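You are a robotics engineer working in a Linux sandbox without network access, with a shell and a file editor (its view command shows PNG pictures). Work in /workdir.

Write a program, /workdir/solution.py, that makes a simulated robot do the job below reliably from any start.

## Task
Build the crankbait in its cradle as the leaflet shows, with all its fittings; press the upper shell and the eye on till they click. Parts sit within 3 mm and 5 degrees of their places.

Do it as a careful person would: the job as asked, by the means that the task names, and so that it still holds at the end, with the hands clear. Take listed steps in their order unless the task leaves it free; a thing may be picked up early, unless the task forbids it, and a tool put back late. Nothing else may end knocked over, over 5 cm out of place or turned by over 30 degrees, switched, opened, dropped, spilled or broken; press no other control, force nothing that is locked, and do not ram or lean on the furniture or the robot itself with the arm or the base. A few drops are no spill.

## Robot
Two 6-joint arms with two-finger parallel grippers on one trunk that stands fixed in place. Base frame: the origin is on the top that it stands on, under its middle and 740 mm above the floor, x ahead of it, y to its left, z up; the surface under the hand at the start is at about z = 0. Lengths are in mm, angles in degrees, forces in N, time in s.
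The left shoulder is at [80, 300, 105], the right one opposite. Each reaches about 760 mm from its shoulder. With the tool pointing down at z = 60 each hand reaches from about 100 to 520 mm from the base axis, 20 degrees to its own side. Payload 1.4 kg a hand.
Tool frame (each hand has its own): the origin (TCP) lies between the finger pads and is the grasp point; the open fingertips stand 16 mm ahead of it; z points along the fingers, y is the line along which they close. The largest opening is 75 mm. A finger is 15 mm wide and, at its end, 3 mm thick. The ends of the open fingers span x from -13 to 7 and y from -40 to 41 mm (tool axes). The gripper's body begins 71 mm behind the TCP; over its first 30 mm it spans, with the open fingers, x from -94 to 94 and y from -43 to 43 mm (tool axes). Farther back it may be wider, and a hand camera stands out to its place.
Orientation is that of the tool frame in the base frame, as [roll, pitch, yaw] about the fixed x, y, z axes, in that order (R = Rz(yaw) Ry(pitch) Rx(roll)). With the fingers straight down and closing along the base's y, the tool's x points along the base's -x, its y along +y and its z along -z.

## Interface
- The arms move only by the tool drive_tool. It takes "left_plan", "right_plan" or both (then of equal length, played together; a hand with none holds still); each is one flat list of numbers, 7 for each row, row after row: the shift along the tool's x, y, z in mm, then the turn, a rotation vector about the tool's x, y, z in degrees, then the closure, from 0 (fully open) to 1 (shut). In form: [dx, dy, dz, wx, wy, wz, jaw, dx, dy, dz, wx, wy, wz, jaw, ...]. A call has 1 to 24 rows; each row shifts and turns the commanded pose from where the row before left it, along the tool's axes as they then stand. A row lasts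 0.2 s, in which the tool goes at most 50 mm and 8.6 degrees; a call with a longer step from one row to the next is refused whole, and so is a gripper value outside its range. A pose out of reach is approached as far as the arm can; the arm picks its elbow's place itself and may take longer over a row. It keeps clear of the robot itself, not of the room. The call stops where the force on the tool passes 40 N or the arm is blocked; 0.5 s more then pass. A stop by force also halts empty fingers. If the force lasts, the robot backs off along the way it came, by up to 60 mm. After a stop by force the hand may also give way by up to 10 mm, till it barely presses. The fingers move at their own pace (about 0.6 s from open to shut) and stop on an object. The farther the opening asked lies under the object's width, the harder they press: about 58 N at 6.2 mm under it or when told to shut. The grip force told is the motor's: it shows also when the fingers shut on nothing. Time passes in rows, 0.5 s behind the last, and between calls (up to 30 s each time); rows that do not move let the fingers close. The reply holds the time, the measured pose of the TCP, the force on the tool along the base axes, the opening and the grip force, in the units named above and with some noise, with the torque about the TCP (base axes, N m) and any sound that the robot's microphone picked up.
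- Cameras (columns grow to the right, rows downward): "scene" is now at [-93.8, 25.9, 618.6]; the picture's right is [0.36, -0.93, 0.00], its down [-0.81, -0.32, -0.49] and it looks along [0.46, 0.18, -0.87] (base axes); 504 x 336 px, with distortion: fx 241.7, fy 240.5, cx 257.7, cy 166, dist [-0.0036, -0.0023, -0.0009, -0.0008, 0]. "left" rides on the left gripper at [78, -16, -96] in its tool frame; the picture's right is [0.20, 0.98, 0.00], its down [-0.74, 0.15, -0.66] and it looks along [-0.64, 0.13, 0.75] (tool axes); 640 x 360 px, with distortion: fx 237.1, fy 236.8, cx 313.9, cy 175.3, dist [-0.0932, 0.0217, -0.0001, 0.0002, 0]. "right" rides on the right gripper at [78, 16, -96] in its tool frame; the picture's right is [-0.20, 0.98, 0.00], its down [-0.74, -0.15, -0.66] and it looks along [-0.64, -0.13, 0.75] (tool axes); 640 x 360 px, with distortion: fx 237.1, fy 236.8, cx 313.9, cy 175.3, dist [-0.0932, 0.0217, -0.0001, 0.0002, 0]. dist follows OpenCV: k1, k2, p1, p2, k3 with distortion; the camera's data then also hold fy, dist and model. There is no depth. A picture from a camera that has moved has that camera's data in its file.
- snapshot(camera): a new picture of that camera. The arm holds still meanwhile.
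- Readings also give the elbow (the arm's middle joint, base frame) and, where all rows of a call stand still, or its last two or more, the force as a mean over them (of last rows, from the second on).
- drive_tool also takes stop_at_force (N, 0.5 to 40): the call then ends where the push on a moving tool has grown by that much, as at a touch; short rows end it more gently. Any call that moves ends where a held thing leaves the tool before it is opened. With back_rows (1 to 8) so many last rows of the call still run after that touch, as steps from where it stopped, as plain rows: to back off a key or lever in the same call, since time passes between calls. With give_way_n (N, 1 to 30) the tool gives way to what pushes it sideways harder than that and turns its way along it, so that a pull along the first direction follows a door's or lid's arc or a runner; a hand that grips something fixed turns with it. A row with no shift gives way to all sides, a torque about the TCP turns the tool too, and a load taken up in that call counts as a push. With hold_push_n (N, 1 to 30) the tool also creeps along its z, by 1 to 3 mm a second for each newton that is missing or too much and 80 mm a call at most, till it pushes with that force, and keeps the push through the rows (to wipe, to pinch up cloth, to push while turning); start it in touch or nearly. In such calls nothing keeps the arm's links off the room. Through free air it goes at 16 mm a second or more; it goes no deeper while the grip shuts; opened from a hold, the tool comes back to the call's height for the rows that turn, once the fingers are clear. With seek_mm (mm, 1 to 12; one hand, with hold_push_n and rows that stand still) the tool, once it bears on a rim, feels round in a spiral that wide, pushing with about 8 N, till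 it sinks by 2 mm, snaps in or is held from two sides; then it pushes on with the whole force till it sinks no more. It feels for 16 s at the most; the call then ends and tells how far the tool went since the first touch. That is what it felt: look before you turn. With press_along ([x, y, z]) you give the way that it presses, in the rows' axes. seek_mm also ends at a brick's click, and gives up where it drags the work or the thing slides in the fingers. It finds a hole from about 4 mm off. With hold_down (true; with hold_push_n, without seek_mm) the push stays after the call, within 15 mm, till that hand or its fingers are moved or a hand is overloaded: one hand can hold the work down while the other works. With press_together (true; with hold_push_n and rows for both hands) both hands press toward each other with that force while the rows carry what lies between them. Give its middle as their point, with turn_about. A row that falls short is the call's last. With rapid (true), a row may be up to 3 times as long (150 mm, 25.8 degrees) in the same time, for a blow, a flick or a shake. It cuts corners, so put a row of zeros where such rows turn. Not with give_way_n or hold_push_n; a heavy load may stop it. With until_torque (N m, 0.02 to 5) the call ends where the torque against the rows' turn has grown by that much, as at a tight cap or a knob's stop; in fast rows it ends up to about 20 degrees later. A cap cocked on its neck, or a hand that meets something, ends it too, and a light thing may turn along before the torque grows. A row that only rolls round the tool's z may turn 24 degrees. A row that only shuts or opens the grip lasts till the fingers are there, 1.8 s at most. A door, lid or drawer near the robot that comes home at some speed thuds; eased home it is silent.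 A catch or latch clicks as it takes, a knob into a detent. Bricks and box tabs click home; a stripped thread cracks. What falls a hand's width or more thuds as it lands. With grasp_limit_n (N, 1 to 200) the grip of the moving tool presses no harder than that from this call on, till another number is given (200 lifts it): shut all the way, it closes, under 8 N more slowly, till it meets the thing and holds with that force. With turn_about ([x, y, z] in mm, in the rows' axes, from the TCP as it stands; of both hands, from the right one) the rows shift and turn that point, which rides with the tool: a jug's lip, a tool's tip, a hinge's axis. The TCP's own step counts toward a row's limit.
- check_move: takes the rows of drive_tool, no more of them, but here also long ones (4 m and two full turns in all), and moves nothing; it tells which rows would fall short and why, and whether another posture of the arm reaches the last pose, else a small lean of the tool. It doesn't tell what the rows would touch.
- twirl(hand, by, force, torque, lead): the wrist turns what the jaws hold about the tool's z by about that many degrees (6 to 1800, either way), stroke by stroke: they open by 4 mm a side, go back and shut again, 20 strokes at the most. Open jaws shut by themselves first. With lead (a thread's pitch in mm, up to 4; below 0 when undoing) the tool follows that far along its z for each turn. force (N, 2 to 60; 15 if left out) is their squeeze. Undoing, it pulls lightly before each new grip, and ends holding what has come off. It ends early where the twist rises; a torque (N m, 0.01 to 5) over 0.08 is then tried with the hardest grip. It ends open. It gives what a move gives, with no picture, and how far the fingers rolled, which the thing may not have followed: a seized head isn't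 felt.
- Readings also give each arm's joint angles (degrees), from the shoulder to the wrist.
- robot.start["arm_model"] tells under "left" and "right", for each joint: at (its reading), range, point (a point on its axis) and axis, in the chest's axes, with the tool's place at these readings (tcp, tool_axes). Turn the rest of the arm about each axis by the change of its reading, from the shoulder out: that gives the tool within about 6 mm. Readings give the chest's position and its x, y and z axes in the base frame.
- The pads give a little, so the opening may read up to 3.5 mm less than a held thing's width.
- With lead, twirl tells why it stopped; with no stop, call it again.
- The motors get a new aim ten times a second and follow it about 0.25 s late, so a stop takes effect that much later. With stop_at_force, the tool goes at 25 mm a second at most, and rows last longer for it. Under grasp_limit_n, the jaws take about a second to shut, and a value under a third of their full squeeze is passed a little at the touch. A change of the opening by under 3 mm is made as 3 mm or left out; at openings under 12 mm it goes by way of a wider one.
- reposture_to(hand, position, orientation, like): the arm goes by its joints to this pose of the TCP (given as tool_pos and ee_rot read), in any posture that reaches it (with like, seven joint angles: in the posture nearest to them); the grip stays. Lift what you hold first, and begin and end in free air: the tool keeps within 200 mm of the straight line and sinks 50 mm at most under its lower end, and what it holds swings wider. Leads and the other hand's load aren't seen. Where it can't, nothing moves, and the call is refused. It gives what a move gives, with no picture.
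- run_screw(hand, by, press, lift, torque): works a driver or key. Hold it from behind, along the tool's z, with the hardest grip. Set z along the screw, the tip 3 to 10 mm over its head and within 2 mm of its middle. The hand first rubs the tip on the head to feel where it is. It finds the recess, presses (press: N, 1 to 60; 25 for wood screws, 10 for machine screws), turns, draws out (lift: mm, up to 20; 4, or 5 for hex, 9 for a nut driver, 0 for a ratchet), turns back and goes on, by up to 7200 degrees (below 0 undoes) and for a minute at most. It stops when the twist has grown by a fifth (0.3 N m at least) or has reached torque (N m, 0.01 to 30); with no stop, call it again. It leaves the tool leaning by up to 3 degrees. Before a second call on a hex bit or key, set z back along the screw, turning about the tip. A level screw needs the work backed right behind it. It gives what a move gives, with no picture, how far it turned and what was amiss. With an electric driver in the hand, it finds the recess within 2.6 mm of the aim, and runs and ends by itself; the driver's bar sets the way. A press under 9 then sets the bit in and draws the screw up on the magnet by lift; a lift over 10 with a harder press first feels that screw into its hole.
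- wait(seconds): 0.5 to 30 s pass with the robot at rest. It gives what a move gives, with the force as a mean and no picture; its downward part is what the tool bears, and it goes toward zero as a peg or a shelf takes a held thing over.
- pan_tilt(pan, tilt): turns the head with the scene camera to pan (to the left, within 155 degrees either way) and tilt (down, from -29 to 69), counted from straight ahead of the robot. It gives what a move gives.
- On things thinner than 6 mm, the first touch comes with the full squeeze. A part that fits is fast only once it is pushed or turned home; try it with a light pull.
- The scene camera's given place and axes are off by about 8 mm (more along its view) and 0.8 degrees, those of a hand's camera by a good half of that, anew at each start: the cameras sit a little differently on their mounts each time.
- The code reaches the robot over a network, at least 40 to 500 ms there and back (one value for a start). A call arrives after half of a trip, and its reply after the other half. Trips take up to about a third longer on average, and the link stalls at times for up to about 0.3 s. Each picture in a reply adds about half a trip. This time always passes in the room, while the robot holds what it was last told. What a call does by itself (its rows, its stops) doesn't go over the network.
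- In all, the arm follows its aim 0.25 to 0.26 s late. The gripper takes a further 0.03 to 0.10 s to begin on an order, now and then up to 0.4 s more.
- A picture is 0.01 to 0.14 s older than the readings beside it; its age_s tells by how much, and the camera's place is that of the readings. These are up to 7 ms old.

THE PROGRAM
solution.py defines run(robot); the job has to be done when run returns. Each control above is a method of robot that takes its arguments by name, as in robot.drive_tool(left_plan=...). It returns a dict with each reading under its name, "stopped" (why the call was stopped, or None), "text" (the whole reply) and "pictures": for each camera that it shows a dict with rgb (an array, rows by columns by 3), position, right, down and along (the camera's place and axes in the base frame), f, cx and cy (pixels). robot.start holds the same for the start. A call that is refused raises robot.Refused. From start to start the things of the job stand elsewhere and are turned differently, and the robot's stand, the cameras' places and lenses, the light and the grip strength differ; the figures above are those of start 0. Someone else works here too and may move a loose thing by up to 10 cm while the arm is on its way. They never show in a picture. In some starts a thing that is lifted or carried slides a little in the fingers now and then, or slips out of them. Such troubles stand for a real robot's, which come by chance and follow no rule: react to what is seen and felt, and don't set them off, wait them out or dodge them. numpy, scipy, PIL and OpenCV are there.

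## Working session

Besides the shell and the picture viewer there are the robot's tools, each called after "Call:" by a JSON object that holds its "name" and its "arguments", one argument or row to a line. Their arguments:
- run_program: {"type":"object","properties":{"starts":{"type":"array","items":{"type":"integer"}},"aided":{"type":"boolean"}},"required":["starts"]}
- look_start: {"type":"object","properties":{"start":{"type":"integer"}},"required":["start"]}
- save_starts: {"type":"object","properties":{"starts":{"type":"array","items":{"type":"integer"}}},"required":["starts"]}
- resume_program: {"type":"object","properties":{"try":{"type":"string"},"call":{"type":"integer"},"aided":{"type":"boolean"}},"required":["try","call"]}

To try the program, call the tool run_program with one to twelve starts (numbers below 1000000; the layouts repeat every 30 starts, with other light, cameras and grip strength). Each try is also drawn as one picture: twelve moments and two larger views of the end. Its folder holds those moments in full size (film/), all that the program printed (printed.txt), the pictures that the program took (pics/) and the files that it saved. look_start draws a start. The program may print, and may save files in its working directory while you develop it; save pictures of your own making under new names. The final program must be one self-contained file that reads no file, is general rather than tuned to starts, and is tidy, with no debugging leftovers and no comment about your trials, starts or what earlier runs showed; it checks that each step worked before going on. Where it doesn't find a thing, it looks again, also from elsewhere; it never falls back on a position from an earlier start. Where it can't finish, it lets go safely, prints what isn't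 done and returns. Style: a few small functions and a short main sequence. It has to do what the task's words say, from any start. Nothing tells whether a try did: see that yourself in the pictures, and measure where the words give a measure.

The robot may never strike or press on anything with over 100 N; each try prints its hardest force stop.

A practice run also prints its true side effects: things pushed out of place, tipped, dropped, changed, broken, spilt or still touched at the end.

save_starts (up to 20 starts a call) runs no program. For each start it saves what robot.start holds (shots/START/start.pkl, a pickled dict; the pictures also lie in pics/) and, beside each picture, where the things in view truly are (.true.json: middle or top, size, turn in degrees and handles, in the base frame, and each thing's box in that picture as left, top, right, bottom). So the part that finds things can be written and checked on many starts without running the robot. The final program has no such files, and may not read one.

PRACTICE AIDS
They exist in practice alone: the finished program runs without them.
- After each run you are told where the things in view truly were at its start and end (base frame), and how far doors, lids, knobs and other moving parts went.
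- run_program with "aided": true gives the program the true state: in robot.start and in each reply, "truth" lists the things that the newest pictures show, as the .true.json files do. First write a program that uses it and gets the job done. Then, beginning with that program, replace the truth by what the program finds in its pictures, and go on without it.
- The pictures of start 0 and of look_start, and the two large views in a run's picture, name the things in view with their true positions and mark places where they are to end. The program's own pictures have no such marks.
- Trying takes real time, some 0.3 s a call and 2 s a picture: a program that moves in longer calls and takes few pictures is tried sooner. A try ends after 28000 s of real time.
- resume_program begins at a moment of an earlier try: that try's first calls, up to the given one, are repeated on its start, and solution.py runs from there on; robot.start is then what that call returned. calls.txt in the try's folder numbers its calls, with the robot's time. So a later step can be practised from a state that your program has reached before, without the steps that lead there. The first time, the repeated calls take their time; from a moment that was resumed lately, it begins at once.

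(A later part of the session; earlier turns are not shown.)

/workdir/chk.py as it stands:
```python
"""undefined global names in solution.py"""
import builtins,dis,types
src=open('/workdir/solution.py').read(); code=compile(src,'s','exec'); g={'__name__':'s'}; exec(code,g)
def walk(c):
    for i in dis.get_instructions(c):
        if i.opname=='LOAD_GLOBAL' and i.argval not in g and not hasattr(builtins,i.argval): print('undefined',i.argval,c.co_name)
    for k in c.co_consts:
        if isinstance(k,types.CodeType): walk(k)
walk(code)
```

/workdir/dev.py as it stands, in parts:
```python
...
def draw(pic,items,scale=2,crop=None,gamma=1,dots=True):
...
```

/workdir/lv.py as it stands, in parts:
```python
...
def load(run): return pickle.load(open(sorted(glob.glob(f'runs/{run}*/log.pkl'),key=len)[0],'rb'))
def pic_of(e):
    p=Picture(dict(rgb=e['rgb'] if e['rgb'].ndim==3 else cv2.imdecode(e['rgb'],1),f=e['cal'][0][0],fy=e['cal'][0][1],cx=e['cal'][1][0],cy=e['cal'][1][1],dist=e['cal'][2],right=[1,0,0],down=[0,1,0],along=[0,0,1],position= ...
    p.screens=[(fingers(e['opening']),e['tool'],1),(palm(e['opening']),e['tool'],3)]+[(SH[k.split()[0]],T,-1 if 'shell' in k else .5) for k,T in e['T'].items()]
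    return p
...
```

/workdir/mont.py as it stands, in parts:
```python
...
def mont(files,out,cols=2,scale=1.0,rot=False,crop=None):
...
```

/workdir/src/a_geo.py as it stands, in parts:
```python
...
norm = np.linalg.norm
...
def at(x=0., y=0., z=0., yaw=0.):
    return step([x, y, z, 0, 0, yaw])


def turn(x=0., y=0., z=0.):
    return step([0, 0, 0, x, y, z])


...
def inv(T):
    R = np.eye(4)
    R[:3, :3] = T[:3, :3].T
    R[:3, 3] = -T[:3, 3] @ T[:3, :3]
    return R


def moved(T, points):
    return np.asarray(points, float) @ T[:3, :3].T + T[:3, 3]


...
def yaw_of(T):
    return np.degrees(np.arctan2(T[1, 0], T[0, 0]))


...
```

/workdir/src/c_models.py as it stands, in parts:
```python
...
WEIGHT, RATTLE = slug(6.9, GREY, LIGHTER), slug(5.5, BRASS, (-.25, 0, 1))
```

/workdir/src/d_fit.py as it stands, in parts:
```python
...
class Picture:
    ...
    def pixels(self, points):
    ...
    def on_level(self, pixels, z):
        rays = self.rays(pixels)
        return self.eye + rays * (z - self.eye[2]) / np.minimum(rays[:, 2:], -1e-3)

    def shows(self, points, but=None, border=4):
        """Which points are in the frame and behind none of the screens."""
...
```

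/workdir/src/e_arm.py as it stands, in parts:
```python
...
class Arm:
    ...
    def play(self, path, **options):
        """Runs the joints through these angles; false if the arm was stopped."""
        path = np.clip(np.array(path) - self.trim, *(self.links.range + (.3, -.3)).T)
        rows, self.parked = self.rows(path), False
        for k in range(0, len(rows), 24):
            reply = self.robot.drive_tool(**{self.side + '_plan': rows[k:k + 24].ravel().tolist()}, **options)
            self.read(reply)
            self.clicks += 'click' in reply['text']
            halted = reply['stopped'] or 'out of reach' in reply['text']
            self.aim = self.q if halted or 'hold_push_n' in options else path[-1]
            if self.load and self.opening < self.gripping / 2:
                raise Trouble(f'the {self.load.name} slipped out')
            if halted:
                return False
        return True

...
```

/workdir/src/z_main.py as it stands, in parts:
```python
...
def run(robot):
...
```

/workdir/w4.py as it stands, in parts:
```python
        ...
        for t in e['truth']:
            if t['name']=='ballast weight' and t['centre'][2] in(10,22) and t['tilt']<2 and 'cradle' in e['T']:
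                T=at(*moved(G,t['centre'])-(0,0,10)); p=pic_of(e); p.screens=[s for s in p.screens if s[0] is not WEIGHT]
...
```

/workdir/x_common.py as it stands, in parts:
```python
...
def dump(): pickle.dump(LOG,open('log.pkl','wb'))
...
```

```bash
cd /workdir && python3 - <<'E'
from lv import *
L=load('017_start10')
for e in L:
    if e['kind']=='drive_tool' and e['n'] in(81,83): print(e['r']['text'][:600],'\n')
ims=[]
for run,ns,name in[('017_start4',(128,130,132),'ballast weight'),('017_start0',(115,117,119,121),'ballast weight'),('017_start2',(107,109,114),'ballast weight')]:
    for e in load(run):
        if e['kind']=='look' and e['n'] in ns:
            p=pic_of(e); c=p.pixels(moved(e['T'][e['tag']],[0,0,10])); im=draw(p,[(WEIGHT,e['T'][e['tag']])],2,(c,150,110)); cv2.putText(im,run[4:]+' %d'%e['n'],(3,14),0,.5,(0,255,255),1); ims.append(im)
mont(ims,'v/a.png',5)
E
```

```text
clock: 202.7
left_tool_pos: [155.8, 181.6, 58.8]
left_ee_rot: [-171.2, -16.9, -110.0]
left_contact_force: [2.2, 1.6, 1.6]
left_moment: [0.04, 0.0, -0.01]
left_opening: 53.2
left_grasp_force: 39.7
left_joint angles: [13.9, -41.4, 0.0, 151.2, 62.9, 72.4, 86.3]
left_elbow: [-90.1, 336.9, 303.2]
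left hand out of reach, approached as far as the arm can: row 10 (row 10: the arm would meet the robot's body; short by 8.0 mm and 1.0 degrees)
right_tool_pos: [178.7, -342.2, 202.5]
right_ee_rot: [179.2, 30.2, 159.7]
right_contact_force: [-1.0, -0.6, 0.4]
right_moment: [-0.03, 0.01, -0.02]
right_opening:  

clock: 210.5
left_tool_pos: [152.6, 178.7, 86.2]
left_ee_rot: [-171.5, -17.4, -110.2]
left_contact_force: [0.6, 0.2, -0.2]
left_moment: [0.03, 0.03, -0.02]
left_opening: 53.2
left_grasp_force: 39.8
left_joint angles: [15.1, -42.1, 0.0, 145.3, 69.4, 72.1, 87.4]
left_elbow: [-92.0, 341.0, 300.9]
left hand out of reach, approached as far as the arm can: row 1 (row 1: the arm would meet the robot's body; short by 20.0 mm and 2.0 degrees)
right_tool_pos: [178.6, -342.2, 202.4]
right_ee_rot: [179.3, 30.2, 159.7]
right_contact_force: [-0.6, -0.1, -0.6]
right_moment: [0.06, 0.0, -0.01]
right_opening:  
```

View /workdir/v/a.png

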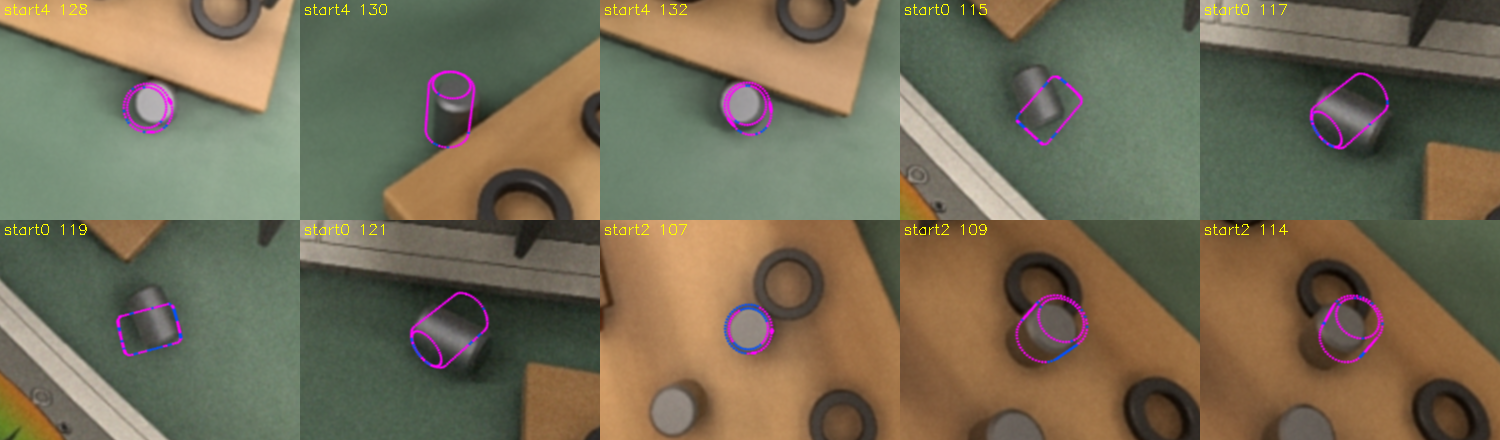

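```bash
cd /workdir && cat > ds.py <<'E'
"""dataset of loose slugs in logged pictures -> ds.pkl"""
from lv import *
import collections
out=[]; cnt=collections.Counter()
for run in sys.argv[1:]:
    G=None
    for e in load(run):
        if e['kind']!='look': continue
        c=[t for t in e['truth'] if t['name']=='lure cradle']
        if c and 'cradle' in e['T']: G=e['T']['cradle']@inv(at(*c[0]['centre'][:2],0,c[0]['yaw'])@at(-12))
        if G is None or not e['where'].startswith(('view','refit')): continue
        p=None
        for t in e['truth']:
            if t['name'] not in('ballast weight','rattle capsule') or 'box' not in t: continue
            z=t['centre'][2]; lie=t['tilt']>45; r=7 if 'weight' in t['name'] else 5.5
            floor=z-(r if lie else 10)
            if min(abs(floor),abs(floor-12))>.6 or 3<t['tilt']<87: continue
            c=moved(G,t['centre']); d=norm(c-e['camera'][:3,3]); key=(run,t['name'],tuple(np.round(np.array(t['centre'])/10)),d<200)
            if d>330 or cnt[key]>=(5 if d<200 else 2): continue
            if p is None: p=pic_of(e); p.screens=p.screens[:2]
            b=t['box']; uv=np.array([b[0]+b[2],b[1]+b[3]])/2
            if abs(uv-(320,180)).max()>230 or not 25<uv[1]<335: continue
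            m=p.on_level([uv],z)[0]; T=at(*m,t['yaw']+90+yaw_of(G))@turn(y=90*lie)@at(z=-10)
            if p.shows(moved(T,WEIGHT.corners)).mean()<1 or norm(m-c)>15: continue
            cnt[key]+=1
            out.append(dict(run=run,n=e['n'],name=t['name'].split()[0],lie=lie,floor=round(floor/12)*12,T=T,d=d,e={k:e[k] for k in('rgb','cal','camera','opening','tool')}|{'T':{}},board=e['T'].get('board')))
for o in out:
    if o['e']['rgb'].ndim==3: o['e']['rgb']=cv2.imencode('.png',o['e']['rgb'])[1]
pickle.dump(out,open('ds.pkl','wb')); print(collections.Counter((o['name'],o['lie'],o['floor'],o['d']<200) for o in out))
E
python3 ds.py 016_start9 016_start3 017_start0 017_start1 017_start2 017_start4 017_start5 017_start6 017_start7 017_start10
```

```text
Counter()
```

```bash
cd /workdir && ls && wc -l src/*.py && cat mk.sh
```

```text
ba.py
base0.py
base1.py
c1.py
c2.py
c3.py
c4.py
chk.py
cradle.pkl
dev.py
ds.pkl
ds.py
f1.py
f2.py
geo.py
h1.py
k1.py
k2.py
k3.py
k4.py
k5.py
k6.py
kin.py
ld.py
lower.pkl
lv.py
m1.py
m10.py
m2.py
m3.py
m4.py
m5.py
m6.py
m6b.py
m7.py
m8.py
m8b.py
m9.py
mk.sh
mont.py
o1.txt
o2.txt
obs.pkl
obs2.pkl
p1.py
p2.py
p3.py
pf.py
pics
runs
shots
sl.py
solution.py
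src
start0
t1.py
t2.py
t3.py
t4.py
tab.py
tm.py
upper.pkl
v
w1.py
w2.py
w3.py
w4.py
x1.py
x2.py
x3.py
x4.py
x5.py
x6.py
x_common.py
x_truth.py
   80 src/a_geo.py
   86 src/b_shape.py
  128 src/c_models.py
  189 src/d_fit.py
  226 src/e_arm.py
  112 src/f_parts.py
   96 src/g_bench.py
  147 src/h_plan.py
  229 src/i_find.py
  226 src/j_skills.py
   57 src/z_main.py
 1576 total
#!/bin/bash
# mk.sh exp.py : experiment build; mk.sh : final build
if [ -n "$1" ]; then cat src/[a-z]_*.py x_common.py "$@" > solution.py; else cat src/[a-z]_*.py > solution.py; fi
python3 -c "import ast;ast.parse(open('solution.py').read())"
python3 chk.py
```

```bash
cd /workdir && cat src/a_geo.py src/b_shape.py src/c_models.py
```

```text
"""Builds the crankbait in its cradle, in the order of the leaflet.

Every thing is found by fitting its drawn shape to the edges in a hand camera's
picture. The arms are steered by those fits, since their own readings are off by
more than the half millimetre of play that the fittings have.
Lengths are in mm, angles in degrees; poses are 4 x 4 matrices.
"""
import contextlib
import itertools

import cv2
import numpy as np
from scipy.linalg import block_diag
from scipy.ndimage import gaussian_filter1d
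from scipy.spatial import ConvexHull
from scipy.spatial.transform import Rotation

norm = np.linalg.norm
UP = np.array([0., 0., 1.])


class Trouble(Exception):
    """A step did not work."""


# ---------------------------------------------------------------- poses

def step(v):
    """The pose made of a shift v[:3] and a rotation vector v[3:]."""
    T = np.eye(4)
    T[:3, :3] = cv2.Rodrigues(np.radians(np.array(v[3:], float)))[0]
    T[:3, 3] = v[:3]
    return T


def unstep(T):
    return np.r_[T[:3, 3], Rotation.from_matrix(T[:3, :3]).as_rotvec(degrees=True)]


def at(x=0., y=0., z=0., yaw=0.):
    return step([x, y, z, 0, 0, yaw])


def turn(x=0., y=0., z=0.):
    return step([0, 0, 0, x, y, z])


def frame(axes, origin):
    u, _, vt = np.linalg.svd(np.array(axes, float).T)
    T = at(*origin)
    T[:3, :3] = u @ vt
    return T


def inv(T):
    R = np.eye(4)
    R[:3, :3] = T[:3, :3].T
    R[:3, 3] = -T[:3, 3] @ T[:3, :3]
    return R


def moved(T, points):
    return np.asarray(points, float) @ T[:3, :3].T + T[:3, 3]


def unit(v):
    return v / (norm(v, axis=-1, keepdims=True) + 1e-12)


def yaw_of(T):
    return np.degrees(np.arctan2(T[1, 0], T[0, 0]))


def tilt_of(T):
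    return np.degrees(np.arccos(np.clip(T[2, 2], -1, 1)))


def wrap(angle):
    return (angle + 180) % 360 - 180


# ---------------------------------------------------------------- shapes

def level(outline, z):
    return np.c_[np.array(outline, float), np.full(len(outline), z)]


def closed(outline, z):
    return level([*outline, outline[0]], z)


def prism(outline, low, high):
    return np.vstack([level(outline, low), level(outline, high)])


def box(x0, x1, y0, y1):
    return [(x0, y0), (x1, y0), (x1, y1), (x0, y1)]


def circle(x, y, radius, n=16):
    a = np.arange(n) * 2 * np.pi / n
    return np.c_[x + radius * np.cos(a), y + radius * np.sin(a)]


def lathe(*rings):
    return np.vstack([level(circle(0, 0, radius, 24), z) for radius, z in rings])


def along(starts, ends, gap):
    """Points about a gap apart on the given segments, with their directions."""
    count = np.maximum(1, np.round(norm(ends - starts, axis=1) / gap)).astype(int)
    k = np.repeat(np.arange(len(count)), count)
    part = (np.arange(len(k)) - (np.cumsum(count) - count)[k] + .5) / count[k]
    return starts[k] + part[:, None] * (ends - starts)[k], unit(ends - starts)[k]


class Shape:
    """Convex solids, and lines drawn on them.

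    A tint is the change of colour across an edge, from the inside outward or
    from the left of a line to its right; all zero if it may be any. Supports
    are further solids whose own edges are not looked for. Sunk is the shape that
    shows of it in its seat.
    """

    def __init__(self, colour, solids, tint=None, lines=(), gap=1., supports=()):
        self.solids, self.supports = [np.array(s, float) for s in solids], list(supports)
        self.faces = [np.unique(ConvexHull(s).equations.round(6), axis=0) for s in self.solids]
        self.balls = [(s.mean(0), norm(s - s.mean(0), axis=1).max()) for s in self.solids]
        self.colour, self.tint, self.gap, self.sunk = colour, tint, gap, self
        inner = np.vstack([s.mean(0) + k * (s - s.mean(0)) for s in self.supports[:1] or self.solids for k in (.75, .45)])
        self.inner = inner[::len(inner) // 50 + 1]
        self.corners = np.vstack(self.solids + self.supports)
        self.middle, self.marks = (self.corners.min(0) + self.corners.max(0)) / 2, []
        for line, line_tint in lines:
            points, ways = along(line[:-1], line[1:], gap)
            self.marks.append((points, ways, np.tile(line_tint, (len(points), 1))))

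    def hides(self, eye, points, margin=0., short=.6):
        """Which of the points have this shape between them and the eye."""
        hidden, rays = np.zeros(len(points), bool), points - eye
        length = norm(rays, axis=1)
        for faces, (centre, radius) in zip(self.faces, self.balls):
            toward = centre - eye
            near = toward @ toward - (rays @ toward / length) ** 2 < (radius + 2 * abs(margin)) ** 2
            if near.any():
                rate = rays[near] @ faces[:, :3].T + 1e-9
                meet = (margin - faces[:, 3] - faces[:, :3] @ eye) / rate
                enter, leave = np.where(rate < 0, meet, 0).max(1), np.where(rate > 0, meet, np.inf).min(1)
                hidden[near] |= enter < np.minimum(leave, 1 - short / length[near])
        return hidden

    def edges(self, eye):
        """Points, directions and tints of the edges that show from the eye."""
        found = [(p[k], w[k], t[k]) for p, w, t in self.marks for k in [~self.hides(eye, p)]]
        for solid in self.solids if self.tint is not None else ():
            ahead = unit(solid.mean(0) - eye)
            side = unit(np.cross(ahead, [.31, .53, .79]))
            flat = (solid - eye) @ np.c_[side, np.cross(side, ahead)] / ((solid - eye) @ ahead)[:, None]
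            rim = solid[cv2.convexHull(flat.astype(np.float32), returnPoints=False).ravel()]
            points, ways = along(rim, np.roll(rim, -1, 0), self.gap)
            outside = points + .3 * unit(np.cross(points - eye, ways))
            k = ~self.hides(eye, outside, short=-1000)
            found.append((points[k], ways[k], np.tile(self.tint, (k.sum(), 1))))
        return [np.vstack(column) for column in zip(*found)]



# ---------------------------------------------------------------- the things

ANY, LIGHTER = (0, 0, 0), (1, 1, 1)
# A colour is a range of log(red / green) and of log(blue / green), both counted from the mat's.
MAT, WOOD = [(-.08, .075), (-.09, .06)], [(.3, .56), (-.36, -.02)]
GREY, CREAM, GREEN = [(.13, .28), (.1, .25)], [(.15, .3), (-.05, .09)], [(-.6, .5), (-1.6, -.38)]
BRASS, YELLOW = [(.1, .8), (-2, -.45)], [(.2, .65), (-2.5, -.5)]
ORANGE, RED = [(.5, 1.4), (-1.4, .05)], [(.75, 2), (-.22, .3)]
FLANK = np.array([(-80, 3), (-77, 8), (-70, 14.5), (-58, 21), (-42, 25.5), (-25, 27), (-5, 26.5),
                  (17, 23.6), (38, 19.6), (58, 15.2), (80, 10)])
OUTLINE = np.vstack([FLANK * (1, -1), FLANK[::-1]])
POCKETS = [(-30, 2, 7.6), (-7, 2, 7.6), (15, 4, 6.1), (36, 3, 6.1)]
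RECESSES = [(-19, -16.9), (24, -12.4)]
SLIT = at(-52.4, -9.3, 0, 225)
SOCKET = (-60.5, 4)
SLAB = prism(box(-90, 90, -100, 100), 0, 12)


def half_width(x):
    return np.interp(x, *FLANK.T)


def belly(x0, x1):
    return [(x, -half_width(x)) for x in (x0, *(x for x in FLANK[:, 0] if x0 < x < x1), x1)]


def lower_shell():
    """Origin in the middle of the flat face; x toward the tail, the belly at -y."""
    rim = [(-80, 3), *belly(-80, -63.5)], [*belly(-60.5, -21.5)]
    for (x, y), end in zip(RECESSES, (21.5, 80)):
        rim[1].extend((x + u, y + v) for u, v in [(-2.5, -3.5), (-8.5, -3.5), (-8.5, 3.5),
                                                  (8.5, 3.5), (8.5, -3.5), (2.5, -3.5)])
        rim[1].extend(belly(x + 2.5, end))
    tail = [(80, 3.5), (71.5, 3.5), (71.5, 7), (64.5, 7)]
    rim[1].extend([*np.array(tail) * (1, -1), *tail[::-1], *FLANK[::-1]])
    slit = moved(SLIT, level([(11, -1.75), (0, -1.75), (0, 1.75), (11, 1.75)], 0))
    lines = [level(r, 0) for r in rim] + [slit] + [closed(circle(*p)[::-1], 0) for p in POCKETS]
    pegs = [prism(circle(x, y, 2.5, 8), 0, 5) for x, y in [(-48, 11), (54, 0)]]
    return Shape(CREAM, [prism(OUTLINE, -14, 0), *pegs], lines=[(line, (-.6, -.6, -1)) for line in lines], gap=1.5)


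def upper_shell():
    """Origin in the middle of the flat face, which lies downward."""
    body = np.vstack([prism(OUTLINE, 0, 7.6), level(OUTLINE * (.996, .972), 11.5), level(OUTLINE * (.96, .885), 14)])
    lines = [(closed(circle(*SOCKET, 6.5, 24), 14), (-.5, 1, -.5))]
    for x in -28 + 18.1 * np.arange(6):
        y = .8 * half_width(x)
        lines += [(level([(x + 3, -6), (x + 1.9, 0), (x + 1.9 + .098 * y, y)], 14), (.3, 1, 0)),
                  (level([(x - 1 - .156 * y, y), (x - 1, 0), (x + 1.1, -6)], 14), (.3, 1, 0))]
    return Shape(GREEN, [body], ANY, lines, gap=2)


def cradle():
    """Origin on the table under the shell's middle."""
    pins = [prism(circle(x, y, 4, 12), 10, 18) for x, y in
            [(-84.5, 0), (-40, 30.5), (-40, -30.5), (48, 22.2), (48, -22.2)]]
    lines = [(closed(box(-112, 135.5, -49, 49), 10), (-1, 0, -.6)), (closed(OUTLINE, 10), ANY)]
    return Shape(GREY, [*pins, prism(box(80.7, 111, -5, 5), 10, 21)], LIGHTER, lines, 2.5,
                 [prism(box(-113, 137, -50, 50), 0, 10)])


def board():
    """The board of the fittings; origin on the table under its middle."""
    rings = [prism(circle(x, 70, radius, 24), 12.3, 16.4) for x, radius in [(-68, 12), (-22, 12), (24, 10.5), (68, 10.5)]]
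    rails = prism(box(-67, -37, 0, 12), 12, 18)
    return Shape(WOOD, rings, (1, .5, 0), [(closed(box(-89.5, 89.5, -99.5, 99.5), 11.7), (-1, 0, 0))], 2.5, [SLAB, rails])


def hanger():
    """Origin under the middle of the T head; the ring lies toward -y."""
    turns = np.radians(np.linspace(-19, -341, 18))
    ring = np.c_[6.1 * np.sin(turns), 6.1 * np.cos(turns) - 17.5]
    rim = [*ring, (2, -3), (8, -3), (8, 3), (-8, 3), (-8, -3), (-2, -3)]
    solids = [prism(p, 0, 2.5) for p in (box(-8, 8, -3, 3), box(-2, 2, -13, 0), ring)]
    lines = closed(rim, 2.5), closed(circle(0, -17.5, 3.5)[::-1], 2.5)
    return Shape(GREY, solids, lines=[(line, ANY) for line in lines], gap=.7)


def fin():
    """Origin under the front of the T head; the blade lies toward +x."""
    blades = [[(17, -side), (17, 8 * side), (45, 22 * side), (59, 22 * side), (49, 0)] for side in (1, -1)]
    return Shape(RED, [prism(p, 0, 3) for p in (box(0, 6, -6.5, 6.5), box(1, 18, -3, 3), *blades)], (-.28, 1, 0))


def lip():
    """Stands on edge; origin in the middle of the tab's end, the blade toward +x."""
    half = np.array([(15.3, 10.8), (21, 14), (40, 14), (46, 9.8), (48, 0)])
    plates = box(0, 17, -10.8, 10.8), [*half, *half * (1, -1)]
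    return Shape(ORANGE, [prism(p, -1.4, 1.4)[:, [0, 2, 1]] for p in plates], (-1, 1.2, -.3))


def eye():
    body = lathe((4.7, 0), (5.9, 2), (6, 4.5), (5.7, 7), (4.3, 8))
    return Shape(YELLOW, [body], (-.2, -.5, 1), [(closed(circle(0, 0, 3.3), 8), (1, 1, 0))], gap=.7)


def slug(radius, colour, tint):
    """A weight or rattle; origin in the middle of its foot."""
    rim = circle(0, 0, radius - 1.15, 24)
    ends = [(closed(rim, 20), (-.5, -.5, -1)), (closed(rim[::-1], 0), (-.5, -.5, -1))] if colour is GREY else []
    shape = Shape(colour, [lathe((radius - 1, 0), (radius, 1), (radius, 19), (radius - 1, 20))], tint, ends, .8)
    shape.sunk = Shape(colour, [lathe((radius + .6, 10.5), (radius, 19), (radius - 1, 20))], tint, gap=.8)
    return shape


def fingers(opening):
    """The two fingers, in the tool frame."""
    cuts = [(16, 7, -4.5, 0, 0, 2.8), (-9, 6.4, -27, .8, 1.2, 7.7), (-30, 6.5, -47, 1.6, 2.4, 16.2)]
    solids = []
    for side in (1, -1):
        rings = [[(x, side * (opening / 2 + y), z) for x, y in [(near, a), (near, thick), (far, b), (far, b + 2)]]
                 for z, near, far, a, b, thick in cuts]
        solids += [rings[0] + rings[1], rings[1] + rings[2]]
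    return Shape(None, solids, ANY, gap=1.5)


def palm(opening):
    """What of the hand lies behind the fingers and may stand in a picture."""
    return Shape(None, [[(x, side * (opening / 2 + y), z) for z, far, thick in [(-29, -47, 17), (-46, -70, 30), (-75, -70, 30)]
                   for x in (9, far) for y in (0, thick)] for side in (1, -1)] + [prism(box(-94, 9, -50, 50), -100, -44)])


LOWER, UPPER, CRADLE, BOARD = lower_shell(), upper_shell(), cradle(), board()
RINGS = Shape(None, BOARD.solids, LIGHTER, gap=2)
HANGER, FIN, LIP, EYE = hanger(), fin(), lip(), eye()
WEIGHT, RATTLE = slug(6.9, GREY, LIGHTER), slug(5.5, BRASS, (-.25, 0, 1))
```

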